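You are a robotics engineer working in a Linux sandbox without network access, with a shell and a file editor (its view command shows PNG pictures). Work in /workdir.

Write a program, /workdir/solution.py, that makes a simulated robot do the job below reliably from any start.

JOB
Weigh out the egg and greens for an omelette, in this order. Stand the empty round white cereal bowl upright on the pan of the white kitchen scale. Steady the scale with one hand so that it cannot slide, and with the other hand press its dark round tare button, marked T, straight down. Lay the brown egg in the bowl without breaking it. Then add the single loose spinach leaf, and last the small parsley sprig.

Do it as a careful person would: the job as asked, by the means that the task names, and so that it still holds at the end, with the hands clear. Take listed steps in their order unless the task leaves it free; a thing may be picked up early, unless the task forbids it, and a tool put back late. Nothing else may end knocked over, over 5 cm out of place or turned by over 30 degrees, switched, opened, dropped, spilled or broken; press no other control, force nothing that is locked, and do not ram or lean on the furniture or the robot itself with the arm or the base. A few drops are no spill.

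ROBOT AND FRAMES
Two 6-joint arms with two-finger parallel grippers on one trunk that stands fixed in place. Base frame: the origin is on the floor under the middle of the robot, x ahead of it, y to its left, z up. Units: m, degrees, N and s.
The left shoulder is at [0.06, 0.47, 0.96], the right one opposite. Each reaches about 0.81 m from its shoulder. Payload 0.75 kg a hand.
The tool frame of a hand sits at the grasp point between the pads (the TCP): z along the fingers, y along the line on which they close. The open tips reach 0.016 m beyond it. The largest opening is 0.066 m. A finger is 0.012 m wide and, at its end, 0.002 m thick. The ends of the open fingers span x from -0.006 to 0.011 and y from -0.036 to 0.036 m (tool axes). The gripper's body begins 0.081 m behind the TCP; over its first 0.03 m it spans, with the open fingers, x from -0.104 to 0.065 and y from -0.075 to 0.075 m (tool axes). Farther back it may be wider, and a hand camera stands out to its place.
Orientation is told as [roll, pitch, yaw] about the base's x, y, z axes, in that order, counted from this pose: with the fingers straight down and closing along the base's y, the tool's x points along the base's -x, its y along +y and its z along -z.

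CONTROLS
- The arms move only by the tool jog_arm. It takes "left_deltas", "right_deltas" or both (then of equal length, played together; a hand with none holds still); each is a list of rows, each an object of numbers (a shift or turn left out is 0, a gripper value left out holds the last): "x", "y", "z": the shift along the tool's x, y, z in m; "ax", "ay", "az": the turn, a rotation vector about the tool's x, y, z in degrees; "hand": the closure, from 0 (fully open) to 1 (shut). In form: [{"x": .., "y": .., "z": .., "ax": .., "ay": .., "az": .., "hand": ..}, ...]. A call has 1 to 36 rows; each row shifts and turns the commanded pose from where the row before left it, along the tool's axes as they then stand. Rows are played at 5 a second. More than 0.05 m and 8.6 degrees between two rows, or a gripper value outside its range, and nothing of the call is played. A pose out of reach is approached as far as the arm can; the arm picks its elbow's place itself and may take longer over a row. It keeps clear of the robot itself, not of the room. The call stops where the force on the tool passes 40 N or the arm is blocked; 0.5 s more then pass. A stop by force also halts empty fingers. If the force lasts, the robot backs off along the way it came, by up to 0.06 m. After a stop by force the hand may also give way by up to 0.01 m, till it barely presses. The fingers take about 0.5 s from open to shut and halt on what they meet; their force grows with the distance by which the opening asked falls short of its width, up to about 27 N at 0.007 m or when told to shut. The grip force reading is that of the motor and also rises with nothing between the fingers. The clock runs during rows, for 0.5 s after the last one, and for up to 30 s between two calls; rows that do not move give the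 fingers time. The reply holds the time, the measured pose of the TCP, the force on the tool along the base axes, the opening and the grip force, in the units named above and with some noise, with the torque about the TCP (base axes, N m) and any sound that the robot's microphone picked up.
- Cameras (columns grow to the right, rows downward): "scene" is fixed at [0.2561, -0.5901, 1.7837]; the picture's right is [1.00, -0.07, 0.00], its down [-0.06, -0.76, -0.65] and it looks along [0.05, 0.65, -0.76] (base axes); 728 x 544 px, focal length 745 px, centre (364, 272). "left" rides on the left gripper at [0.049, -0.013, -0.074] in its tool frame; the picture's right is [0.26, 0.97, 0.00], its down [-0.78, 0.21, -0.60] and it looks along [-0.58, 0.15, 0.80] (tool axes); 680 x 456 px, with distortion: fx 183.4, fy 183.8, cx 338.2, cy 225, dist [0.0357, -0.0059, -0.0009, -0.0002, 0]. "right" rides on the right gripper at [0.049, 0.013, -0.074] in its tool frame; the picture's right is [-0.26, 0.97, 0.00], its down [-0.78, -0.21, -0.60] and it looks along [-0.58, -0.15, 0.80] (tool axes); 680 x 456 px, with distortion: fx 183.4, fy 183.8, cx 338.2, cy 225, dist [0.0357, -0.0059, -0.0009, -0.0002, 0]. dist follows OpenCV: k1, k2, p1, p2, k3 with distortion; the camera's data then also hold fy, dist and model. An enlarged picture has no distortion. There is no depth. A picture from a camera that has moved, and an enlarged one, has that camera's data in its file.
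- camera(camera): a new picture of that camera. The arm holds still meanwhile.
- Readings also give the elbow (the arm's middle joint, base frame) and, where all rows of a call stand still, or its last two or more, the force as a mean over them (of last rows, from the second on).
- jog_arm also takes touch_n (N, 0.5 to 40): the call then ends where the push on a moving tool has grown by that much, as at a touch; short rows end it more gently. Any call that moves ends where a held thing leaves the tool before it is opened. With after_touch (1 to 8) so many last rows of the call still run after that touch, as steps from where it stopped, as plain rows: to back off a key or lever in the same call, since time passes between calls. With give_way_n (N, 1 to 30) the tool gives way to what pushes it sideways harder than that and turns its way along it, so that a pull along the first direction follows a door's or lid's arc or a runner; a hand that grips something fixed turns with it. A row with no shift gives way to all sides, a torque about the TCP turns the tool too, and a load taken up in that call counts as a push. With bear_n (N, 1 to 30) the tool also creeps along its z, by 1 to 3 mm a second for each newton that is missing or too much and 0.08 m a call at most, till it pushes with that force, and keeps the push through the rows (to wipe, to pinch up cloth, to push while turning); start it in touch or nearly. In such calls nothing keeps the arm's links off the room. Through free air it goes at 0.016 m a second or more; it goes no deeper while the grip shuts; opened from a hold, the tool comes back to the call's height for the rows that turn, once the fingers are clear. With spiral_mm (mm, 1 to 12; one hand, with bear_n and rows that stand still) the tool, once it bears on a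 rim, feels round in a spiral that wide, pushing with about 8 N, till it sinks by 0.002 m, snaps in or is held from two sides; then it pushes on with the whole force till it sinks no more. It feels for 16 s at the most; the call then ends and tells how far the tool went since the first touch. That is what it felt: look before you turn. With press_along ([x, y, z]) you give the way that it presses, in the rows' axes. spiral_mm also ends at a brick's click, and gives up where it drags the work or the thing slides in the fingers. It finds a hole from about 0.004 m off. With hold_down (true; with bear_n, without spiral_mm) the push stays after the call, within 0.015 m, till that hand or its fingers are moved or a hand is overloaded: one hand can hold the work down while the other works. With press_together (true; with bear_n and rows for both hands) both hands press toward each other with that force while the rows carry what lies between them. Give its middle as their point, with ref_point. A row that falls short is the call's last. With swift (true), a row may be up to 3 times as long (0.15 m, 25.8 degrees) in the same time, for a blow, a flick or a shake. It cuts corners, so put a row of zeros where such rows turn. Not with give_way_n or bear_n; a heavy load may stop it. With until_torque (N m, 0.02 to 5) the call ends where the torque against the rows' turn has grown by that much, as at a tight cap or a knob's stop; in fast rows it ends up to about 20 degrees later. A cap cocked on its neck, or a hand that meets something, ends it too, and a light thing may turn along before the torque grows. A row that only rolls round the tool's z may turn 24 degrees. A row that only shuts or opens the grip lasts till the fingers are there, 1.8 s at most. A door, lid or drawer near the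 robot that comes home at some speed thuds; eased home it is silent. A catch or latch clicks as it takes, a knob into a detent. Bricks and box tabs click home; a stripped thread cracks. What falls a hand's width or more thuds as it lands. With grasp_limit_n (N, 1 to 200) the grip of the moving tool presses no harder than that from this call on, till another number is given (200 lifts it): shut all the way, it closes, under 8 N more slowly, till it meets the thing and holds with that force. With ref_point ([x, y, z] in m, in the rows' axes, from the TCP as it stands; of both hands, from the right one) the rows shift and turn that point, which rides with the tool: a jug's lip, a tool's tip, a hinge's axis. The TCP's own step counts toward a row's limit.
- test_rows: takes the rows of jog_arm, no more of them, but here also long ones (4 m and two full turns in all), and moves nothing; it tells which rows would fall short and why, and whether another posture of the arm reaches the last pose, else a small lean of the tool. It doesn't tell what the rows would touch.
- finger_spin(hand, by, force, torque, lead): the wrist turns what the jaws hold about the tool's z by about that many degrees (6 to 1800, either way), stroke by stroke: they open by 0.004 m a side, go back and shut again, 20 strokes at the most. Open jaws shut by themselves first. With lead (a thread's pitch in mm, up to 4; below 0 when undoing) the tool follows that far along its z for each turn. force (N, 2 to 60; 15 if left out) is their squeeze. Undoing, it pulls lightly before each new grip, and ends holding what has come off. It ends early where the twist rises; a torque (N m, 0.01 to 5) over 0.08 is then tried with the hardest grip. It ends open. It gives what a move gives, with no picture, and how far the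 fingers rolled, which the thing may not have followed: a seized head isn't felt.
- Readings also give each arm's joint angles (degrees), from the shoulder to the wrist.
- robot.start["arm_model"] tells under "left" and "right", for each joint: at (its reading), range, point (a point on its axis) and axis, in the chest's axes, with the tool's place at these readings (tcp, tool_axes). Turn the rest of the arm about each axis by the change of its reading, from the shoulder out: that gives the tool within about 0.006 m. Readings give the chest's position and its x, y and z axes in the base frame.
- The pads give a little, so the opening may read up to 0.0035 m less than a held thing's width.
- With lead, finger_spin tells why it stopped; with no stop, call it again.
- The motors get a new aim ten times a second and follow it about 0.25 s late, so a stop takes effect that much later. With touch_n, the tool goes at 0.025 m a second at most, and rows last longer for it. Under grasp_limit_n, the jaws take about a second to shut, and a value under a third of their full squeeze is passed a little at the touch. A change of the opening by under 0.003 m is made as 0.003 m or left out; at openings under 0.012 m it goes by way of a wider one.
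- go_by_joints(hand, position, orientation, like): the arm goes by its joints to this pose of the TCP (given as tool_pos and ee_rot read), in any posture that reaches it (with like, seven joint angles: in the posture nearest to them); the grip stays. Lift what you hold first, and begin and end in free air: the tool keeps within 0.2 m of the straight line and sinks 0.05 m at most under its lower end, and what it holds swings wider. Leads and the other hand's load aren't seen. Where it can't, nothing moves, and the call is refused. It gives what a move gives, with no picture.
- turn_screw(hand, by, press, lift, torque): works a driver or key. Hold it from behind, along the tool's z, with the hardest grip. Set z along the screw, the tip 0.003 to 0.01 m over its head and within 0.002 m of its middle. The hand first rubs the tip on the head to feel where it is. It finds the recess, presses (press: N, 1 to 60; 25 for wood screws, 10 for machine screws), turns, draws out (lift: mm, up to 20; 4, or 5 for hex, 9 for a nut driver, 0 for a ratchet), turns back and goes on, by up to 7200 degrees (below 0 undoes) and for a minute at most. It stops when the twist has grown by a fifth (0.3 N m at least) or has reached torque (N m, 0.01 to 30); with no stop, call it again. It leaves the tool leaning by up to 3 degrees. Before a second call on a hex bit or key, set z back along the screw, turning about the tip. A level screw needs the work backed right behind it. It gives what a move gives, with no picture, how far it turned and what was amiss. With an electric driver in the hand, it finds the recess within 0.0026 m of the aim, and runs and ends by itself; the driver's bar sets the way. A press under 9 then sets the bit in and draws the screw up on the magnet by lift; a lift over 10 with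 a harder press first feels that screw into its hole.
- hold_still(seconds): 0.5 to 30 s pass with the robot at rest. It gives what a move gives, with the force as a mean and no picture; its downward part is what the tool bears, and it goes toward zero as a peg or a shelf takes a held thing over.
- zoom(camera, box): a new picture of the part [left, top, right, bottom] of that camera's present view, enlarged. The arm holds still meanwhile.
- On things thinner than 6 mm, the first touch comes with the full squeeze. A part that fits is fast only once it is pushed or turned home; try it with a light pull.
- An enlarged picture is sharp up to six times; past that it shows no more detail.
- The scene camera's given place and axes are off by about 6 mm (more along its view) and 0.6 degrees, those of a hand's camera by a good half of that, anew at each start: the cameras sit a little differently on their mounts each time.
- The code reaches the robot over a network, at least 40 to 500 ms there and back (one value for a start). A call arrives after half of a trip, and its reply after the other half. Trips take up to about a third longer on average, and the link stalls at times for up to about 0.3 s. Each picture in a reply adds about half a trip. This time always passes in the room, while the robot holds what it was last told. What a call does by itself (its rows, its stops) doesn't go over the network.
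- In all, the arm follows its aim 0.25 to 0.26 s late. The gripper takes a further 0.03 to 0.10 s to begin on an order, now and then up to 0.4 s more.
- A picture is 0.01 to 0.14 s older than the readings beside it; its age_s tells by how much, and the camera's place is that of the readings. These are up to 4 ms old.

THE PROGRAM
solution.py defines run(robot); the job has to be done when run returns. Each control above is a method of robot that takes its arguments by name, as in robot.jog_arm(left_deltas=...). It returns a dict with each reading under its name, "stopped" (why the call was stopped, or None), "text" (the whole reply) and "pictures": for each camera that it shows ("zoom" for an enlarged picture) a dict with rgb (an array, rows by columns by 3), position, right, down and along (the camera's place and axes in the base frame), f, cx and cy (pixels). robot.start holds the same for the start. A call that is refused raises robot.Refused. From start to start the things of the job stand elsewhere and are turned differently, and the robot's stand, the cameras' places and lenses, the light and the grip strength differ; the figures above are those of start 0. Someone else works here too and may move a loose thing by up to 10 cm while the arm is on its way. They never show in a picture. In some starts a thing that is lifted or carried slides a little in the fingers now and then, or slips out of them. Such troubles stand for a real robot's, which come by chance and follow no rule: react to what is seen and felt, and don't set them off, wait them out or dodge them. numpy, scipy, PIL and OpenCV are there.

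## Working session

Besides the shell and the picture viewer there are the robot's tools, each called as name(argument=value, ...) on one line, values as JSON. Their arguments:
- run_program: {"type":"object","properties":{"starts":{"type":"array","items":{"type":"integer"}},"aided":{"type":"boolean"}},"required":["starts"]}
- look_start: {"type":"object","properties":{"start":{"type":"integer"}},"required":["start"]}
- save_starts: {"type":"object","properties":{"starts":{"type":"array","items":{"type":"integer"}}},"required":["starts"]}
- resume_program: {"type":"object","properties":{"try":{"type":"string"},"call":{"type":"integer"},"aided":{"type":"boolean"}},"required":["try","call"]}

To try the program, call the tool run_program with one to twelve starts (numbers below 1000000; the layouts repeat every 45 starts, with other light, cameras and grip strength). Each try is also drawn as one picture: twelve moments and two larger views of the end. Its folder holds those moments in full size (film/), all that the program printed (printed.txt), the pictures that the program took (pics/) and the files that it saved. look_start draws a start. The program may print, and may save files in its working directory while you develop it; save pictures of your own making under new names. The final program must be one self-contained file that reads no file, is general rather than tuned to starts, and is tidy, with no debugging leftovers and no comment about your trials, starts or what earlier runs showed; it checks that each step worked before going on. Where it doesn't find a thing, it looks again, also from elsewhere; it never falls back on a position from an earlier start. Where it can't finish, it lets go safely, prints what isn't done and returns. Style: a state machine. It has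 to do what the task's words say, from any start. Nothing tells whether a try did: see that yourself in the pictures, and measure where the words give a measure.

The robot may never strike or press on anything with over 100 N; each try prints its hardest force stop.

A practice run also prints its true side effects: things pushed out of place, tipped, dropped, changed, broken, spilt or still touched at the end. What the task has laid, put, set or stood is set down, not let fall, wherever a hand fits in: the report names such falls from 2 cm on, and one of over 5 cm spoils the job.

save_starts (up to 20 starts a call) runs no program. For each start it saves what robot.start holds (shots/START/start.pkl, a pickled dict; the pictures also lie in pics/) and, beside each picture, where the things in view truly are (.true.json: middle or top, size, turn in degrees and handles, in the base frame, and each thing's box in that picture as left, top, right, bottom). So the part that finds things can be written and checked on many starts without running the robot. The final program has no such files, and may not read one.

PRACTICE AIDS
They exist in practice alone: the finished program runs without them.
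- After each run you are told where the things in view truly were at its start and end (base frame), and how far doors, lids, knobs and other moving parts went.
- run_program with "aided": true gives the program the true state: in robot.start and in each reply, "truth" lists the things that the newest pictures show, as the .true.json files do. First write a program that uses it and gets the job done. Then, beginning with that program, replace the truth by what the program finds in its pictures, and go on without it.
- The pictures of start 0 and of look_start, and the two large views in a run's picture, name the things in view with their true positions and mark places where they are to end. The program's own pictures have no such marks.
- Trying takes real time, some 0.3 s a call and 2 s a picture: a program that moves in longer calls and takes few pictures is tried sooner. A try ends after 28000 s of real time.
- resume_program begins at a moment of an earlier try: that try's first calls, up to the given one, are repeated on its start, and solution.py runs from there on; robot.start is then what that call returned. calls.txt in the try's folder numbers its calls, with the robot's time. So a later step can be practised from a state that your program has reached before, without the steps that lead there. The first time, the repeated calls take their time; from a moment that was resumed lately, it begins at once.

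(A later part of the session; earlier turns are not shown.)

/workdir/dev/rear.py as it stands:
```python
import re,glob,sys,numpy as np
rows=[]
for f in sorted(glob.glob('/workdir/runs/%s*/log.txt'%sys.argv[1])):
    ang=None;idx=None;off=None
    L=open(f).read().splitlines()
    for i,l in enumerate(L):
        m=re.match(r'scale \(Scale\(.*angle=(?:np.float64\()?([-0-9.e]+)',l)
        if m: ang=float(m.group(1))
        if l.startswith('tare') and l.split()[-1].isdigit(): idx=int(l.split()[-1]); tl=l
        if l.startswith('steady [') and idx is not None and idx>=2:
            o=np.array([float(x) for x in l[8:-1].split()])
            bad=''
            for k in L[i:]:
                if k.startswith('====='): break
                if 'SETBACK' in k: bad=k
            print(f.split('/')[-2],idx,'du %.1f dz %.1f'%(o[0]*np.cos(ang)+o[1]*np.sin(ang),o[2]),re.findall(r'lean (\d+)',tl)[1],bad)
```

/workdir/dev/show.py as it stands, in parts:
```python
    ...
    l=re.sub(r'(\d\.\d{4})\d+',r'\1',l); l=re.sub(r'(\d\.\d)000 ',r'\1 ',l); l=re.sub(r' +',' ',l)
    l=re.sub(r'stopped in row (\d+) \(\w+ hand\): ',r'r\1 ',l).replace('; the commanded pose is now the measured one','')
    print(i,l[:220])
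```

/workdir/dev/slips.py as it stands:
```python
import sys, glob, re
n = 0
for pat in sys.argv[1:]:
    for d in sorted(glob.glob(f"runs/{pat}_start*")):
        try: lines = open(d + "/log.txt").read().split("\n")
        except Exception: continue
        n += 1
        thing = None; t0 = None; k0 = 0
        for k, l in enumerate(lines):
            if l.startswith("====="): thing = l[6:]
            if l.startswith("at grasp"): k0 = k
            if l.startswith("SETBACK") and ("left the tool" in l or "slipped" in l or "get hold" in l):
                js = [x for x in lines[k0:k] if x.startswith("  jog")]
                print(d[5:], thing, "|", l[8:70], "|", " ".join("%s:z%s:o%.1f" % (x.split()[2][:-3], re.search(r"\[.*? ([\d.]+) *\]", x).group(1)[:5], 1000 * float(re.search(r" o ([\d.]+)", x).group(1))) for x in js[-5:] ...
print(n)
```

```bash
cd /workdir && python3 dev/slips.py 02[0-9] 03[0-9] | cut -c1-250; echo; grep -H "left the tool" runs/0[23]*/log.txt | grep "jog" | sed 's/the commanded pose is now the measured one//; s/: the held thing left the tool;//' | cut -c1-300
```

```text
020_start12 PICK spinach leaf | the left arm was stopped in row 4 (left hand): the held thing  | 280.4:z0.917:o38.3 281.3:z0.917:o38.3 282.7:z0.917:o36.2 283.6:z0.918:o36.5 285.6:z0.929:o16.8
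020_start12 PICK spinach leaf | the left arm was stopped in row 1 (left hand): the held thing  | 331.4:z0.918:o39.1 332.2:z0.918:o39.1 333.1:z0.917:o39.1 334.0:z0.918:o38.9 335.1:z0.918:o38.6
020_start12 RECOVER spinach leaf | the left arm was stopped in row 3 (left hand): the held thing  | 332.2:z0.918:o39.1 333.1:z0.917:o39.1 334.0:z0.918:o38.9 335.1:z0.918:o38.6 336.7:z0.932:o20.0
020_start12 PICK spinach leaf | the left arm was stopped in row 5 (left hand): the held thing  | 371.2:z0.917:o61.5 373.7:z0.917:o38.3 375.3:z0.918:o36.5 376.2:z0.918:o36.5 377.9:z0.928:o22.9
020_start12 PICK spinach leaf | the left arm was stopped in row 4 (left hand): the held thing  | 422.1:z0.917:o39.4 422.9:z0.918:o39.4 424.3:z0.918:o37.1 425.2:z0.919:o36.8 426.6:z0.921:o26.4
020_start12 PICK spinach leaf | the left arm was stopped in row 1 (left hand): the held thing  | 468.7:z0.918:o31.9 469.6:z0.918:o31.6 470.4:z0.918:o31.6 471.5:z0.919:o30.2 472.7:z0.921:o16.5
020_start12 PICK spinach leaf | the left arm was stopped in row 1 (left hand): the held thing  | 509.4:z0.918:o37.4 510.4:z0.918:o37.1 511.3:z0.918:o37.1 512.1:z0.918:o37.1 513.9:z0.921:o22.9
020_start16 PLACE parsley sprig | the left arm was stopped in row 3 (left hand): the held thing  | 377.1:z0.921:o27.8 379.2:z0.957:o27.8 387.7:z1.056:o27.8 390.7:z0.993:o27.8 392.9:z0.979:o21.6
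020_start16 RECOVER parsley sprig | the left arm was stopped in row 1 (left hand): the held thing  | 379.2:z0.957:o27.8 387.7:z1.056:o27.8 390.7:z0.993:o27.8 392.9:z0.979:o21.6 394.1:z0.980:o0.0
022_start12 PICK spinach leaf | the left arm was stopped in row 5 (left hand): the held thing  | 284.4:z0.918:o40.0 285.3:z0.918:o40.0 286.7:z0.919:o37.7 287.6:z0.919:o38.0 289.4:z0.933:o23.8
022_start12 PICK spinach leaf | the left arm was stopped in row 1 (left hand): the held thing  | 328.7:z0.918:o61.5 332.3:z0.920:o29.9
022_start12 PICK spinach leaf | the left arm was stopped in row 3 (left hand): the held thing  | 372.1:z0.918:o38.9 373.0:z0.918:o38.9 374.0:z0.919:o38.3 374.9:z0.919:o38.0 376.7:z0.925:o20.3
025_start34 PICK spinach leaf | the left arm was stopped in row 1 (left hand): the held thing  | 279.1:z0.915:o62.7 281.6:z0.915:o39.3 282.4:z0.915:o39.3 284.1:z0.920:o30.6
025_start34 RECOVER spinach leaf | the left arm was stopped in row 1 (left hand): the held thing  | 279.1:z0.915:o62.7 281.6:z0.915:o39.3 282.4:z0.915:o39.3 284.1:z0.920:o30.6 284.9:z0.920:o22.2
025_start35 PICK cereal bowl | the fingers did not get hold of it | 42.2:z0.952:o0.0 43.0:z0.952:o0.0
025_start35 PLACE spinach leaf | the right arm was stopped in row 1 (right hand): the held thin | 186.0:z1.059:o39.2 188.1:z0.998:o39.2 189.3:z0.985:o39.2 190.1:z0.982:o39.2 191.6:z0.976:o23.1
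025_start38 PICK spinach leaf | the right arm was stopped in row 6 (right hand): the held thin | 214.0:z0.918:o40.0 214.7:z0.918:o40.0 215.5:z0.918:o40.0 216.3:z0.921:o40.0 219.0:z0.958:o22.3
025_start39 PICK parsley sprig | the left arm was stopped in row 4 (left hand): the held thing  | 330.9:z0.919:o29.3 332.0:z0.919:o29.3 334.4:z0.940:o10.3
025_start39 PLACE parsley sprig | it slipped from the fingers | 330.9:z0.919:o29.3 332.0:z0.919:o29.3 334.4:z0.940:o10.3 335.5:z0.940:o9.9 337.5:z0.959:o0.0
026_start1 PLACE parsley sprig | the left arm was stopped in row 3 (left hand): the held thing  | 272.6:z0.924:o31.9 274.4:z0.960:o31.9 280.3:z1.065:o31.9 282.4:z1.017:o31.6 283.9:z1.006:o22.4
026_start40 PICK parsley sprig | the right arm was stopped in row 5 (right hand): the held thin | 270.3:z0.924:o27.0 271.4:z0.924:o27.0 273.7:z0.951:o10.2
027_start3 PLACE parsley sprig | the right arm was stopped in row 1 (right hand): the held thin | 275.2:z1.005:o32.1 276.9:z0.992:o32.0 278.0:z0.991:o32.1 279.2:z0.983:o30.6 280.6:z0.984:o4.7
027_start47 PLACE parsley sprig | it slipped from the fingers | 229.3:z0.926:o49.0 230.1:z0.926:o49.0 231.9:z0.940:o31.2 233.7:z0.963:o0.0
027_start49 PLACE parsley sprig | the left arm was stopped in row 15 (left hand): the held thing | 214.0:z0.921:o31.9 214.8:z0.921:o31.9 216.7:z0.957:o31.9 221.5:z0.991:o11.4
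027_start50 PLACE spinach leaf | the right arm was stopped in row 1 (right hand): the held thin | 217.8:z0.998:o39.6 219.3:z0.985:o39.6 220.4:z0.980:o39.6 221.4:z0.978:o39.6 223.0:z0.974:o21.6
028_start58 PLACE spinach leaf | the right arm was stopped in row 10 (right hand): the held thi | 185.9:z0.918:o40.0 186.8:z0.918:o40.0 187.7:z0.918:o40.0 189.7:z0.950:o40.0 194.2:z1.053:o11.4
028_start60 PLACE parsley sprig | the right arm was stopped in row 1 (right hand): the held thin | 317.4:z0.967:o33.1 322.2:z1.05:o30.8 324.7:z1.002:o30.8 326.4:z0.995:o30.4 328.3:z0.981:o24.7
028_start60 PLACE parsley sprig | the right arm was stopped in row 3 (right hand): the held thin | 330.5:z0.998:o18.2 331.4:z0.999:o18.2 333.4:z1.053:o18.2 335.9:z0.994:o18.2 337.9:z0.989:o14.8
028_start66 PLACE spinach leaf | the right arm was stopped in row 15 (right hand): the held thi | 180.3:z0.911:o39.5 181.2:z0.912:o39.5 182.1:z0.912:o39.5 183.9:z0.947:o39.5 189.0:z1.048:o14.8
028_start66 PLACE parsley sprig | the left arm was stopped in row 1 (left hand): the held thing  | 253.3:z0.958:o28.9 257.8:z1.065:o28.9 260.1:z1.013:o28.9 261.3:z1.003:o28.9 263.7:z0.998:o0.0
028_start67 PLACE parsley sprig | the right arm was stopped in row 11 (right hand): the held thi | 233.5:z0.921:o32.0 234.4:z0.921:o32.0 236.2:z0.951:o32.0 240.7:z1.029:o0.7
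030_start69 PICK parsley sprig | the left arm was stopped in row 5 (left hand): the held thing  | 241.2:z0.922:o23.9 242.1:z0.922:o23.9 244.1:z0.945:o0.0
031_start89 PLACE spinach leaf | the right arm was stopped in row 17 (right hand): the held thi | 217.8:z0.918:o39.4 218.8:z0.918:o39.4 219.9:z0.918:o39.4 221.9:z0.954:o39.4 227.8:z1.056:o22.0
032_start102 PLACE cereal bowl | the left arm was stopped in row 1 (left hand): the held thing  | 66.2:z1.010:o3.5 68.1:z0.995:o3.2 69.4:z0.987:o3.2 70.3:z0.985:o3.2 71.9:z0.973:o0.0
032_start134 PLACE parsley sprig | the left arm was stopped in row 28 (left hand): the held thing | 224.5:z0.920:o31.6 225.3:z0.920:o31.4 227.2:z0.956:o31.4 235.0:z1.061:o3.2
033_start102 PLACE spinach leaf | it slipped from the fingers | 298.2:z0.918:o62.6 303.9:z0.921:o29.7 306.2:z0.941:o0.0 307.7:z0.955:o0.0
039_start130 PLACE parsley sprig | the right arm was stopped in row 14 (right hand): the held thi | 243.8:z0.922:o30.9 244.6:z0.922:o30.9 246.4:z0.950:o30.7 247.3:z0.959:o30.6 252.2:z1.035:o0.0
140

runs/020_start12/log.txt:  jog left 285.6000 6 [ 0.391  -0.0501  0.9291] L 0.564 F 4 -0.8000 o 0.0168  STOP stopped in row 4 (left hand)  | [0.396, -0.06, 0.904] tilt 10
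runs/020_start12/log.txt:  jog left 335.1000 1 [ 0.3883 -0.059   0.9188] L 0.568 F 18 -3.6000 o 0.0386  STOP stopped in row 1 (left hand)  | [0.393, -0.066, 0.904] tilt 10
runs/020_start12/log.txt:  jog left 336.7000 9 [ 0.3892 -0.0599  0.932 ] L 0.568 F 1 0.1000 o 0.0200  STOP stopped in row 3 (left hand)  | [0.394, -0.069, 0.904] tilt 10
runs/020_start12/log.txt:  jog left 377.9000 6 [ 0.3889 -0.0643  0.9285] L 0.576 F 13 4.8000 o 0.0229  STOP stopped in row 5 (left hand)  | [0.391, -0.071, 0.904] tilt 10
runs/020_start12/log.txt:  jog left 426.6000 6 [ 0.3844 -0.0651  0.9214] L 0.552 F 6 -1.9000 o 0.0264  STOP stopped in row 4 (left hand)  | [0.388, -0.076, 0.904] tilt 10
runs/020_start12/log.txt:  jog left 472.7000 1 [ 0.3776 -0.0708  0.9211] L 0.552 F 12 -3.0000 o 0.0165  STOP stopped in row 1 (left hand)  | [0.385, -0.089, 0.904] tilt 10
runs/020_start12/log.txt:  jog left 513.9000 1 [ 0.3818 -0.0808  0.9214] L 0.564 F 19 -4.4000 o 0.0229  STOP stopped in row 1 (left hand)  | [0.384, -0.094, 0.904] tilt 10
runs/020_start16/log.txt:  jog left 392.9000 3 [0.5295 0.0947 0.9799] L 0.592 F 21 7.6000 o 0.0216  STOP stopped in row 3 (left hand)  | [0.522, 0.059, 0.976] tilt 51
runs/020_start16/log.txt:  jog left 394.1000 1 [0.5281 0.0935 0.9803] L 0.592 F 20 -6.0000 o 0.0000  STOP stopped in row 1 (left hand)  | [0.533, 0.057, 0.969] tilt 75 MOVED cereal bowl [0.505, 0.052, 0.953]->[0.511, 0.056, 0.952] MOVED egg [0.504, 0.043, 0.945]->[0.508, 0.045, 0.945] MOVED spinach 
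runs/021_start12/log.txt:  jog right 356.6000 1 [ 0.3574 -0.1517  0.9237] L 0.354 F 1 0.6000 o 0.0090  STOP stopped in row 1 (right hand)  | [0.355, -0.15, 0.904] tilt 10
runs/021_start13/log.txt:  jog right 102.6000 4 [ 0.3102 -0.0821  0.9341] L 0.444 F 5 -2.6000 o 0.0162  STOP stopped in row 4 (right hand)  | [0.325, -0.076, 0.904] tilt 10
runs/021_start13/log.txt:  jog right 161.2000 1 [ 0.3115 -0.0884  0.9227] L 0.406 F 2 -0.7000 o 0.0080  STOP stopped in row 1 (right hand)  | [0.335, -0.068, 0.904] tilt 9
runs/021_start13/log.txt:  jog right 255.1000 4 [ 0.3208 -0.0852  0.9297] L 0.377 F 1 -0.6000 o 0.0157  STOP stopped in row 3 (right hand)  | [0.341, -0.069, 0.904] tilt 10
runs/021_start16/log.txt:  jog right 99.9000 4 [ 0.3354 -0.1874  0.9305] L 0.377 F 1 0.1000 o 0.0189  STOP stopped in row 4 (right hand)  | [0.332, -0.2, 0.904] tilt 10
runs/021_start16/log.txt:  jog right 131.6000 4 [ 0.3375 -0.1837  0.9284] L 0.379 F 1 0.9000 o 0.0177  STOP stopped in row 3 (right hand)  | [0.334, -0.197, 0.904] tilt 10
runs/021_start16/log.txt:  jog right 211.4000 4 [ 0.3435 -0.1858  0.9296] L 0.361 F 2 0.9000 o 0.0090  STOP stopped in row 3 (right hand)  | [0.34, -0.19, 0.904] tilt 10
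runs/021_start16/log.txt:  jog right 335.0000 4 [ 0.3513 -0.1759  0.9279] L 0.350 F 2 -0.3000 o 0.0039  STOP stopped in row 3 (right hand)  | [0.349, -0.182, 0.904] tilt 10
runs/021_start16/log.txt:  jog right 368.6000 4 [ 0.3529 -0.1714  0.9319] L 0.350 F 0 0.0000 o 0.0124  STOP stopped in row 4 (right hand)  | [0.351, -0.182, 0.904] tilt 10
runs/021_start22/log.txt:  jog right 221.7000 4 [ 0.3026 -0.1125  0.9337] L 0.373 F 2 -0.9000 o 0.0200  STOP stopped in row 4 (right hand)  | [0.29, -0.109, 0.904] tilt 10
runs/021_start22/log.txt:  jog right 250.5000 4 [ 0.3025 -0.1074  0.9327] L 0.378 F 1 -0.5000 o 0.0132  STOP stopped in row 4 (right hand)  | [0.285, -0.108, 0.904] tilt 10
runs/021_start22/log.txt:  jog right 324.9000 4 [ 0.2935 -0.1098  0.9327] L 0.337 F 2 0.4000 o 0.0127  STOP stopped in row 4 (right hand)  | [0.28, -0.109, 0.904] tilt 10
runs/021_start22/log.txt:  jog right 356.4000 4 [ 0.2874 -0.1098  0.9329] L 0.334 F 2 1.7000 o 0.0116  STOP stopped in row 4 (right hand)  | [0.273, -0.107, 0.904] tilt 10
runs/022_start12/log.txt:  jog left 289.4000 6 [ 0.3922 -0.0521  0.9333] L 0.566 F 15 -1.8000 o 0.0238  STOP stopped in row 5 (left hand)  | [0.394, -0.056, 0.904] tilt 10
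runs/022_start12/log.txt:  jog left 332.3000 1 [ 0.3875 -0.0551  0.9207] L 0.565 F 2 1.1000 o 0.0299  STOP stopped in row 1 (left hand)  | [0.393, -0.061, 0.904] tilt 9
runs/022_start12/log.txt:  jog left 376.7000 6 [ 0.3918 -0.0636  0.9253] L 0.575 F 3 -0.5000 o 0.0203  STOP stopped in row 3 (left hand)  | [0.394, -0.065, 0.904] tilt 10
runs/024_start12/log.txt:  jog right 86.0000 4 [ 0.3697 -0.1542  0.9325] L 0.393 F 2 0.6000 o 0.0058  STOP stopped in row 4 (right hand)  | [0.361, -0.158, 0.904] tilt 10
runs/024_start12/log.txt:  jog right 184.4000 4 [ 0.3621 -0.1513  0.934 ] L 0.391 F 1 -0.5000 o 0.0159  STOP stopped in row 4 (right hand)  | [0.356, -0.153, 0.904] tilt 10
runs/024_start12/log.txt:  jog right 249.3000 4 [ 0.3605 -0.1506  0.9335] L 0.394 F 1 0.5000 o 0.0136  STOP stopped in row 4 (right hand)  | [0.354, -0.155, 0.904] tilt 10
runs/024_start12/log.txt:  jog right 310.7000 1 [ 0.3637 -0.1508  0.9215] L 0.397 F 5 4.5000 o 0.0128  STOP stopped in row 1 (right hand)  | [0.354, -0.16, 0.904] tilt 10
runs/024_start12/log.txt:  jog right 338.5000 4 [ 0.357  -0.1647  0.9323] L 0.352 F 2 1.9000 o 0.0125  STOP stopped in row 4 (right hand)  | [0.353, -0.164, 0.904] tilt 10
runs/024_start12/log.txt:  jog right 367.6000 4 [ 0.3528 -0.1653  0.93  ] L 0.355 F 3 2.7000 o 0.0154  STOP stopped in row 3 (right hand)  | [0.35, -0.167, 0.904] tilt 10
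runs/024_start27/log.txt:  jog right 440.8000 4 [ 0.3352 -0.144   0.9334] L 0.456 F 1 0.1000 o 0.0214  STOP stopped in row 4 (right hand)  | [0.349, -0.136, 0.904] tilt 10
runs/024_start29/log.txt:  jog right 50.5000 4 [ 0.2766 -0.1043  0.9322] L 0.373 F 7 -2.3000 o 0.0182  STOP stopped in row 4 (right hand)  | [0.283, -0.11, 0.904] tilt 10
runs/024_start29/log.txt:  jog right 183.5000 4 [ 0.2711 -0.1086  0.9326] L 0.367 F 4 -1.4000 o 0.0197  STOP stopped in row 4 (right hand)  | [0.276, -0.116, 0.904] tilt 10
runs/024_start29/log.txt:  jog right 217.7000 4 [ 0.2377 -0.0984  0.9673] L 0.361 F 1 -0.6000 o 0.0219 thud, thud STOP stopped in row 1 (right hand)  | [0.045, -0.103, 0.136] tilt 3 MOVED spinach leaf [0.247, -0.094, 0.914]->[0.045, -0.103, 0.136]
runs/025_start34/log.txt:  jog left 284.1000 1 [ 0.3231 -0.0118  0.9208] L 0.576 F 28 -6.0000 o 0.0306  STOP stopped in row 1 (left hand)  | [0.318, -0.012, 0.904] tilt 10
runs/025_start34/log.txt:  jog left 284.9000 9 [ 0.3234 -0.0122  0.9202] L 0.575 F 3 0.4000 o 0.0222  STOP stopped in row 1 (left hand)  | [0.318, -0.013, 0.904] tilt 2
runs/025_start35/log.txt:  jog right 191.6000 1 [ 0.3548 -0.0005  0.9767] L 0.568 F 2 -0.4000 o 0.0231  STOP stopped in row 1 (right hand)  | [0.346, -0.015, 0.955] tilt 34
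runs/025_start38/log.txt:  jog right 219.0000 6 [ 0.3635 -0.3037  0.9586] L 0.382 F 1 -0.7000 o 0.0223  STOP stopped in row 6 (right hand)  | [0.379, -0.322, 0.904] tilt 10
runs/025_start39/log.txt:  jog left 334.4000 6 [0.3315 0.2314 0.9403] L 0.403 F 4 3.4000 o 0.0103  STOP stopped in row 4 (left hand)  | [0.33, 0.253, 0.921] tilt 21
runs/026_start1/log.txt:  jog left 283.9000 3 [ 0.4902 -0.0362  1.0065] L 0.585 F 22 5.7000 o 0.0224  STOP stopped in row 3 (left hand)  | [0.487, -0.016, 0.96] tilt 12 MOVED spinach leaf [0.483, -0.024, 0.954]->[0.476, -0.021, 0.954]
runs/026_start40/log.txt:  jog right 273.7000 6 [0.2731 0.08   0.9511] L 0.567 F 12 -3.7000 o 0.0102  STOP stopped in row 5 (right hand)  | [0.273, 0.106, 0.921] tilt 21
runs/027_start3/log.txt:  jog right 280.6000 1 [0.4304 0.0188 0.9844] L 0.594 F 22 -5.7000 o 0.0047  STOP stopped in row 1 (right hand)  | [0.459, 0.026, 0.97] tilt 29
runs/027_start49/log.txt:  jog left 221.5000 48 [0.2985 0.1241 0.9915] L 0.444 F 3 -1.5000 o 0.0114  STOP stopped in row 15 (left hand)  | [0.288, 0.177, 0.921] tilt 21
runs/027_start50/log.txt:  jog right 223.0000 1 [ 0.4467 -0.0877  0.9741] L 0.529 F 3 -0.3000 o 0.0216  STOP stopped in row 1 (right hand)  | [0.444, -0.083, 0.951] tilt 64 MOVED egg [0.462, -0.073, 0.948]->[0.47, -0.073, 0.945]
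runs/028_start58/log.txt:  jog right 194.2000 12 [ 0.4347 -0.078   1.0537] L 0.532 F 1 0.1000 o 0.0114  STOP stopped in row 10 (right hand)  | [0.333, -0.045, 0.904] tilt 173 MOVED spinach leaf [0.318, -0.076, 0.936]->[0.333, -0.045, 0.904]
runs/028_start60/log.txt:  jog right 328.3000 1 [ 0.5252 -0.0805  0.9816] L 0.566 F 14 -4.1000 o 0.0247  STOP stopped in row 1 (right hand)  | [0.528, -0.102, 0.991] tilt 102 MOVED egg [0.553, -0.067, 0.946]->[0.546, -0.06, 0.948] MOVED spinach leaf [0.528, -0.091, 0.948]->[0.52, -0.085, 0.946]
runs/028_start60/log.txt:  jog right 337.9000 3 [ 0.5242 -0.0825  0.9899] L 0.564 F 17 -6.8000 o 0.0148  STOP stopped in row 3 (right hand)  | [0.53, -0.098, 0.993] tilt 107
runs/028_start66/log.txt:  jog right 189.0000 18 [ 0.4343 -0.0564  1.0481] L 0.552 F 1 -0.7000 o 0.0148  STOP stopped in row 15 (right hand)  | [0.471, -0.143, 0.904] tilt 10 MOVED spinach leaf [0.38, -0.227, 0.94]->[0.471, -0.143, 0.904]
runs/028_start66/log.txt:  jog left 263.7000 1 [ 0.4484 -0.0318  0.9987] L 0.571 F 17 5.6000 o 0.0000  STOP stopped in row 1 (left hand)  | [0.466, -0.033, 0.971] tilt 39 MOVED spinach leaf [0.455, -0.039, 0.96]->[0.45, -0.034, 0.958]
runs/028_start67/log.txt:  jog right 240.7000 17 [ 0.3946 -0.0053  1.0299] L 0.564 F 7 -3.2000 o 0.0007  STOP stopped in row 11 (right hand)  | [0.376, 0.062, 0.921] tilt 21 MOVED parsley sprig [0.283, 0.01, 0.952]->[0.376, 0.062, 0.921]
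runs/030_start69/log.txt:  jog left 244.1000 6 [0.2261 0.2374 0.9453] L 0.342 F 4 2.8000 o 0.0000  STOP stopped in row 5 (left hand)  | [0.262, 0.235, 0.922] tilt 28
runs/030_start73/log.txt:  jog right 225.0000 4 [ 0.4433 -0.0478  0.9886] L 0.572 F 4 -1.8000 o 0.0159  STOP stopped in row 4 (right hand)  | [0.442, -0.023, 0.974] tilt 113 MOVED spinach leaf [0.449, -0.072, 0.956]->[0.471, -0.079, 0.947]
runs/030_start78/log.txt:  jog left 342.4000 3 [0.491  0.0335 0.9939] L 0.565 F 9 2.8000 o 0.0206  STOP stopped in row 3 (left hand)  | [0.478, 0.029, 0.972] tilt 76
runs/031_start82/log.txt:  jog left 236.9000 1 [ 0.4621 -0.0723  0.9927] L 0.575 F 12 4.0000 o 0.0138  STOP stopped in row 1 (left hand)  | [0.464, -0.063, 0.962] tilt 19 MOVED spinach leaf [0.449, -0.057, 0.946]->[0.447, -0.051, 0.946]
runs/031_start87/log.txt:  jog left 370.0000 1 [0.5015 0.0578 0.9808] L 0.575 F 16 5.2000 o 0.0293  STOP stopped in row 1 (left hand)  | [0.534, 0.066, 0.987] tilt 32
runs/031_start89/log.txt:  jog right 227.8000 17 [ 0.4556 -0.0302  1.0563] L 0.565 F 17 7.6000 o 0.0220  STOP stopped in row 17 (right hand)  | [0.453, -0.021, 0.936] tilt 155 MOVED spinach leaf [0.317, -0.131, 0.94]->[0.453, -0.021, 0.936]
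runs/032_start102/log.txt:  jog left 71.9000 1 [0.491  0.1383 0.9734] L 0.537 F 3 0.3000 o 0.0000  STOP stopped in row 1 (left hand)  | [0.619, 0.174, 0.945] tilt 19 MOVED cereal bowl [0.59, 0.121, 0.966]->[0.619, 0.174, 0.945]
runs/032_start115/log.txt:  jog right 271.8000 3 [ 0.51   -0.0697  0.9996] L 0.562 F 14 -4.1000 o 0.0226  STOP stopped in row 3 (right hand)  | [0.486, -0.078, 0.975] tilt 52
runs/032_start134/log.txt:  jog left 235.0000 28 [0.469  0.0152 1.0617] L 0.567 F 2 -1.1000 o 0.0032  STOP stopped in row 28 (left hand)  | [0.453, 0.005, 0.963] tilt 36
runs/032_start91/log.txt:  jog right 261.0000 3 [ 0.4744 -0.0245  0.9931] L 0.578 F 9 -3.1000 o 0.0215  STOP stopped in row 3 (right hand)  | [0.478, -0.027, 0.977] tilt 40 MOVED spinach leaf [0.487, -0.019, 0.952]->[0.481, -0.023, 0.954]
runs/033_start66/log.txt:  jog right 246.7000 3 [ 0.4346 -0.0009  0.9916] L 0.578 F 13 4.6000 o 0.0146  STOP stopped in row 3 (right hand)  | [0.445, 0.018, 0.973] tilt 113 MOVED spinach leaf [0.46, -0.028, 0.952]->[0.476, -0.037, 0.945]
runs/039_start130/log.txt:  jog right 252.2000 22 [ 0.3798 -0.0216  1.0352] L 0.562 F 2 -0.9000 o 0.0000 thud, thud STOP stopped in row 14 (right hand)  | [0.09, -0.537, 0.045] tilt 115 MOVED parsley sprig [0.27, 0.104, 0.96]->[0.09, -0.537, 0.045]
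runs/039_start168/log.txt:  jog left 332.2000 1 [0.5134 0.0597 0.9886] L 0.565 F 3 -0.1000 o 0.0126  STOP stopped in row 1 (left hand)  | [0.513, 0.053, 0.973] tilt 44 MOVED egg [0.515, 0.021, 0.945]->[0.511, 0.017, 0.945]
```

```bash
cd /workdir && awk '/===== TARE/{f=1} /===== LOOK egg/{f=0} f' runs/039_start110/log.txt | grep -v "miss \[" | cut -c1-230; python3 dev/rear.py 039; grep -h "taring cost" runs/039*/log.txt
```

```text
===== TARE cereal bowl
tare left cost 16.3 lean 56 L 0.581 roll -52 at [ 0.5726 -0.0546  0.9316] open 0.000  right cost 1.2 lean 32 L 0.524 roll -110 at [ 0.5795 -0.1848  0.9346] open 0.000 0
  jog right 185.5000 16 [ 0.5786 -0.1839  0.9841] L 0.522 F 9 1.8000 o 0.0000   | [0.463, -0.135, 0.952] tilt 0
  look scene v017
scale (Scale(xy=array([ 0.4935, -0.1262]), angle=np.float64(0.059398368450967305)), np.float32(0.73214287))
  jog right 187.7000 5 [ 0.58   -0.1848  0.9597] L 0.523 F 13 0.8000 o 0.0000   | [0.463, -0.135, 0.952] tilt 0
  jog right 189.0000 3 [ 0.5804 -0.1841  0.9437] L 0.523 F 12 0.1000 o 0.0000   | [0.463, -0.135, 0.952] tilt 0
  jog right 189.9000 1 [ 0.5814 -0.184   0.9415] L 0.523 F 8 6.5000 o 0.0000   | [0.463, -0.135, 0.952] tilt 0
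  jog right 190.8000 1 [ 0.5813 -0.1845  0.9387] L 0.523 F 4 3.8000 o 0.0000   | [0.463, -0.135, 0.952] tilt 0
  jog right 191.7000 1 [ 0.5804 -0.184   0.9377] L 0.523 F 17 1.6000 o 0.0000   | [0.463, -0.135, 0.952] tilt 0
  jog right 192.6000 1 [ 0.5805 -0.184   0.9376] L 0.523 F 11 9.7000 o 0.0000   | [0.463, -0.135, 0.952] tilt 0
  jog right 193.5000 1 [ 0.5806 -0.1839  0.9376] L 0.523 F 14 10.9000 o 0.0000   | [0.463, -0.135, 0.952] tilt 0
  jog right 194.4000 1 [ 0.5809 -0.1838  0.9375] L 0.523 F 22 9.0000 o 0.0000   | [0.463, -0.135, 0.952] tilt 0
  jog right 195.3000 1 [ 0.5811 -0.1838  0.9376] L 0.524 F 19 13.5000 o 0.0000   | [0.463, -0.135, 0.952] tilt 0
  jog right 196.2000 1 [ 0.5821 -0.1831  0.9376] L 0.525 F 24 12.1000 o 0.0000   | [0.463, -0.135, 0.952] tilt 0
  jog right 197.1000 1 [ 0.5821 -0.1831  0.9375] L 0.524 F 20 18.3000 o 0.0000   | [0.463, -0.135, 0.952] tilt 0
steady [2.5647 1.7107 2.9484]
  jog left 204.0000 31 [ 0.5773 -0.0521  0.9727] L 0.589 F 22 0.5000 o 0.0328   | [0.463, -0.135, 0.952] tilt 0 other z 0.9342 Fz 18.2
  look left v018
button [-0.3969  5.4198]
  jog left 205.3000 2 [ 0.5738 -0.0485  0.9541] L 0.583 F 33 -2.0000 o 0.0000   | [0.463, -0.135, 0.952] tilt 0 other z 0.9342 Fz 18.1
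  jog left 206.5000 2 [ 0.5712 -0.0493  0.9544] L 0.583 F 6 -5.5000 o 0.0000   | [0.463, -0.135, 0.952] tilt 0 other z 0.9342 Fz 18.6
  jog left 207.8000 3 [ 0.5727 -0.0507  0.9491] L 0.583 F 26 -0.2000 o 0.0000   | [0.463, -0.135, 0.952] tilt 0 other z 0.9342 Fz 18.3
SETBACK something is in the fingers' way
===== RECOVER cereal bowl
  jog left 209.9000 7 [ 0.5722 -0.0501  1.0002] L 0.583 F 21 -2.3000 o 0.0000   | [0.463, -0.135, 0.952] tilt 0 other z 0.9342 Fz 17.5
  jog right 211.9000 7 [ 0.5794 -0.1825  1.0018] L 0.524 F 19 1.3000 o 0.0000   | [0.463, -0.135, 0.952] tilt 0
  jog left 218.6000 30 [0.3174 0.4817 1.1495] L 0.467 F 14 7.4000 o 0.0000   | [0.463, -0.135, 0.952] tilt 0
  jog right 223.3000 20 [ 0.3152 -0.4672  1.1524] L 0.466 F 14 7.7000 o 0.0000   | [0.463, -0.135, 0.952] tilt 0
===== NEXT cereal bowl
===== TARE cereal bowl
tare left cost 16.2 lean 56 L 0.581 roll -52 at [ 0.5726 -0.0546  0.9316] open 0.000  right cost 1.1 lean 24 L 0.568 roll -73 at [ 0.5692 -0.1888  0.9361] open 0.000 1
  jog right 228.1000 17 [ 0.5682 -0.1938  0.9728] L 0.566 F 23 -4.1000 o 0.0000   | [0.463, -0.135, 0.952] tilt 0
  look scene v019
scale (Scale(xy=array([ 0.4936, -0.1262]), angle=np.float64(0.060766470540691994)), np.float32(0.73214287))
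  jog right 230.0000 3 [ 0.5711 -0.1881  0.9597] L 0.567 F 24 -3.6000 o 0.0000   | [0.463, -0.135, 0.952] tilt 0
  jog right 231.3000 3 [ 0.569  -0.1877  0.947 ] L 0.567 F 8 2.2000 o 0.0000   | [0.463, -0.135, 0.952] tilt 0
  jog right 232.3000 1 [ 0.5689 -0.188   0.9426] L 0.567 F 11 1.0000 o 0.0000   | [0.463, -0.135, 0.952] tilt 0
  jog right 233.3000 1 [ 0.5688 -0.1879  0.9399] L 0.567 F 24 -1.5000 o 0.0000   | [0.463, -0.135, 0.952] tilt 0
  jog right 234.2000 1 [ 0.569  -0.1878  0.9399] L 0.568 F 23 0.8000 o 0.0000   | [0.463, -0.135, 0.952] tilt 0
  jog right 235.1000 1 [ 0.569  -0.1878  0.9398] L 0.567 F 13 7.0000 o 0.0000   | [0.463, -0.135, 0.952] tilt 0
  jog right 236.0000 1 [ 0.569  -0.1878  0.9397] L 0.567 F 17 15.1000 o 0.0000   | [0.463, -0.135, 0.952] tilt 0
steady [-0.1556  0.9983  3.5962]
  jog left 242.9000 31 [ 0.5755 -0.0529  0.9752] L 0.588 F 8 2.1000 o 0.0330   | [0.463, -0.135, 0.952] tilt 0 other z 0.9367 Fz 14.4
  look left v020
button [-0.4942  5.4208]
  jog left 244.3000 2 [ 0.573  -0.0509  0.9594] L 0.585 F 30 0.1000 o 0.0000   | [0.463, -0.135, 0.952] tilt 0 other z 0.9367 Fz 14.4
  jog left 245.4000 2 [ 0.5717 -0.0482  0.9479] L 0.580 F 33 -2.5000 o 0.0000   | [0.463, -0.135, 0.952] tilt 0 other z 0.9367 Fz 14.3
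  jog left 246.7000 3 [ 0.5727 -0.0487  0.9429] L 0.584 F 28 -0.4000 o 0.0000   | [0.463, -0.135, 0.952] tilt 0 other z 0.9367 Fz 14.0
  jog left 247.5000 1 [ 0.5731 -0.049   0.9434] L 0.584 F 7 4.7000 o 0.0000   | [0.463, -0.135, 0.952] tilt 0 other z 0.9367 Fz 14.1
  jog left 248.4000 1 [ 0.5734 -0.0486  0.9413] L 0.584 F 7 3.9000 o 0.0000   | [0.463, -0.135, 0.952] tilt 0 other z 0.9367 Fz 13.3
  jog left 249.3000 1 [ 0.5731 -0.0484  0.9366] L 0.584 F 18 1.1000 o 0.0000   | [0.463, -0.135, 0.952] tilt 0 other z 0.9367 Fz 12.8
  jog left 250.1000 1 [ 0.5725 -0.0484  0.9329] L 0.585 F 24 0.1000 o 0.0000   | [0.463, -0.135, 0.952] tilt 0 other z 0.9367 Fz 14.1
  jog left 251.0000 1 [ 0.5724 -0.0485  0.9307] L 0.585 F 16 3.6000 o 0.0000   | [0.463, -0.135, 0.952] tilt 0 other z 0.9367 Fz 13.4
  jog left 251.9000 1 [ 0.5733 -0.0479  0.9305] L 0.585 F 22 1.8000 o 0.0000   | [0.463, -0.135, 0.952] tilt 0 other z 0.9367 Fz 13.2
  jog left 252.8000 1 [ 0.5737 -0.0483  0.9294] L 0.585 F 11 6.9000 o 0.0000 click  | [0.463, -0.135, 0.952] tilt 0 other z 0.9367 Fz 13.1
  jog left 253.7000 1 [ 0.5737 -0.0483  0.9292] L 0.585 F 8 6.1000 o 0.0000   | [0.463, -0.135, 0.952] tilt 0 other z 0.9367 Fz 12.8
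pressed True 0.0098 [ 1.5442  0.8865 -2.3306]
  jog left 255.9000 8 [ 0.573  -0.0469  1.0081] L 0.584 F 14 -4.3000 o 0.0000   | [0.463, -0.135, 0.952] tilt 0 other z 0.9367 Fz 13.2
  jog right 258.5000 9 [ 0.5659 -0.1886  1.0161] L 0.567 F 10 -4.3000 o 0.0000   | [0.463, -0.135, 0.952] tilt 0
  jog left 265.3000 30 [0.3132 0.4798 1.1509] L 0.465 F 14 7.5000 o 0.0000   | [0.463, -0.135, 0.952] tilt 0
  jog right 269.2000 16 [ 0.3119 -0.4668  1.155 ] L 0.467 F 14 7.9000 o 0.0000   | [0.463, -0.135, 0.952] tilt 0
  look scene v021
text 0.9703 0.0290
===== NEXT cereal bowl
039_start106 2 du 1.3 dz 1.3 24 
039_start122 2 du -1.0 dz 2.1 24 
039_start128 2 du 2.9 dz 1.1 24 
039_start130 2 du 0.2 dz 1.7 24 
039_start166 2 du -1.3 dz 1.4 32 
039_start76 2 du 1.1 dz 2.1 32 
taring cost 10.7589 [0. 0. 0.] kitchen scale
taring cost 3.7689 [0. 0. 0.] kitchen scale
taring cost 15.0209 [0. 0. 0.] kitchen scale
taring cost 9.9776 [0. 0. 0.] kitchen scale
taring cost 5.9663 [0. 0. 0.] kitchen scale
taring cost 3.9012 [0. 0. 0.] kitchen scale
taring cost 3.8923 [0. 0. 0.] kitchen scale
taring cost 7.8641 [0. 0. 0.] kitchen scale
taring cost 40.0000 [0. 0. 0.] kitchen scale
taring cost 14.8319 [-0.0146  0.0416  0.4242] kitchen scale
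taring cost 9.1037 [0. 0. 0.] kitchen scale
taring cost 40.0000 [0. 0. 0.] kitchen scale
taring cost 15.5292 [-0.0153  0.04    0.391 ] kitchen scale
taring cost 4.9767 [0. 0. 0.] kitchen scale
```

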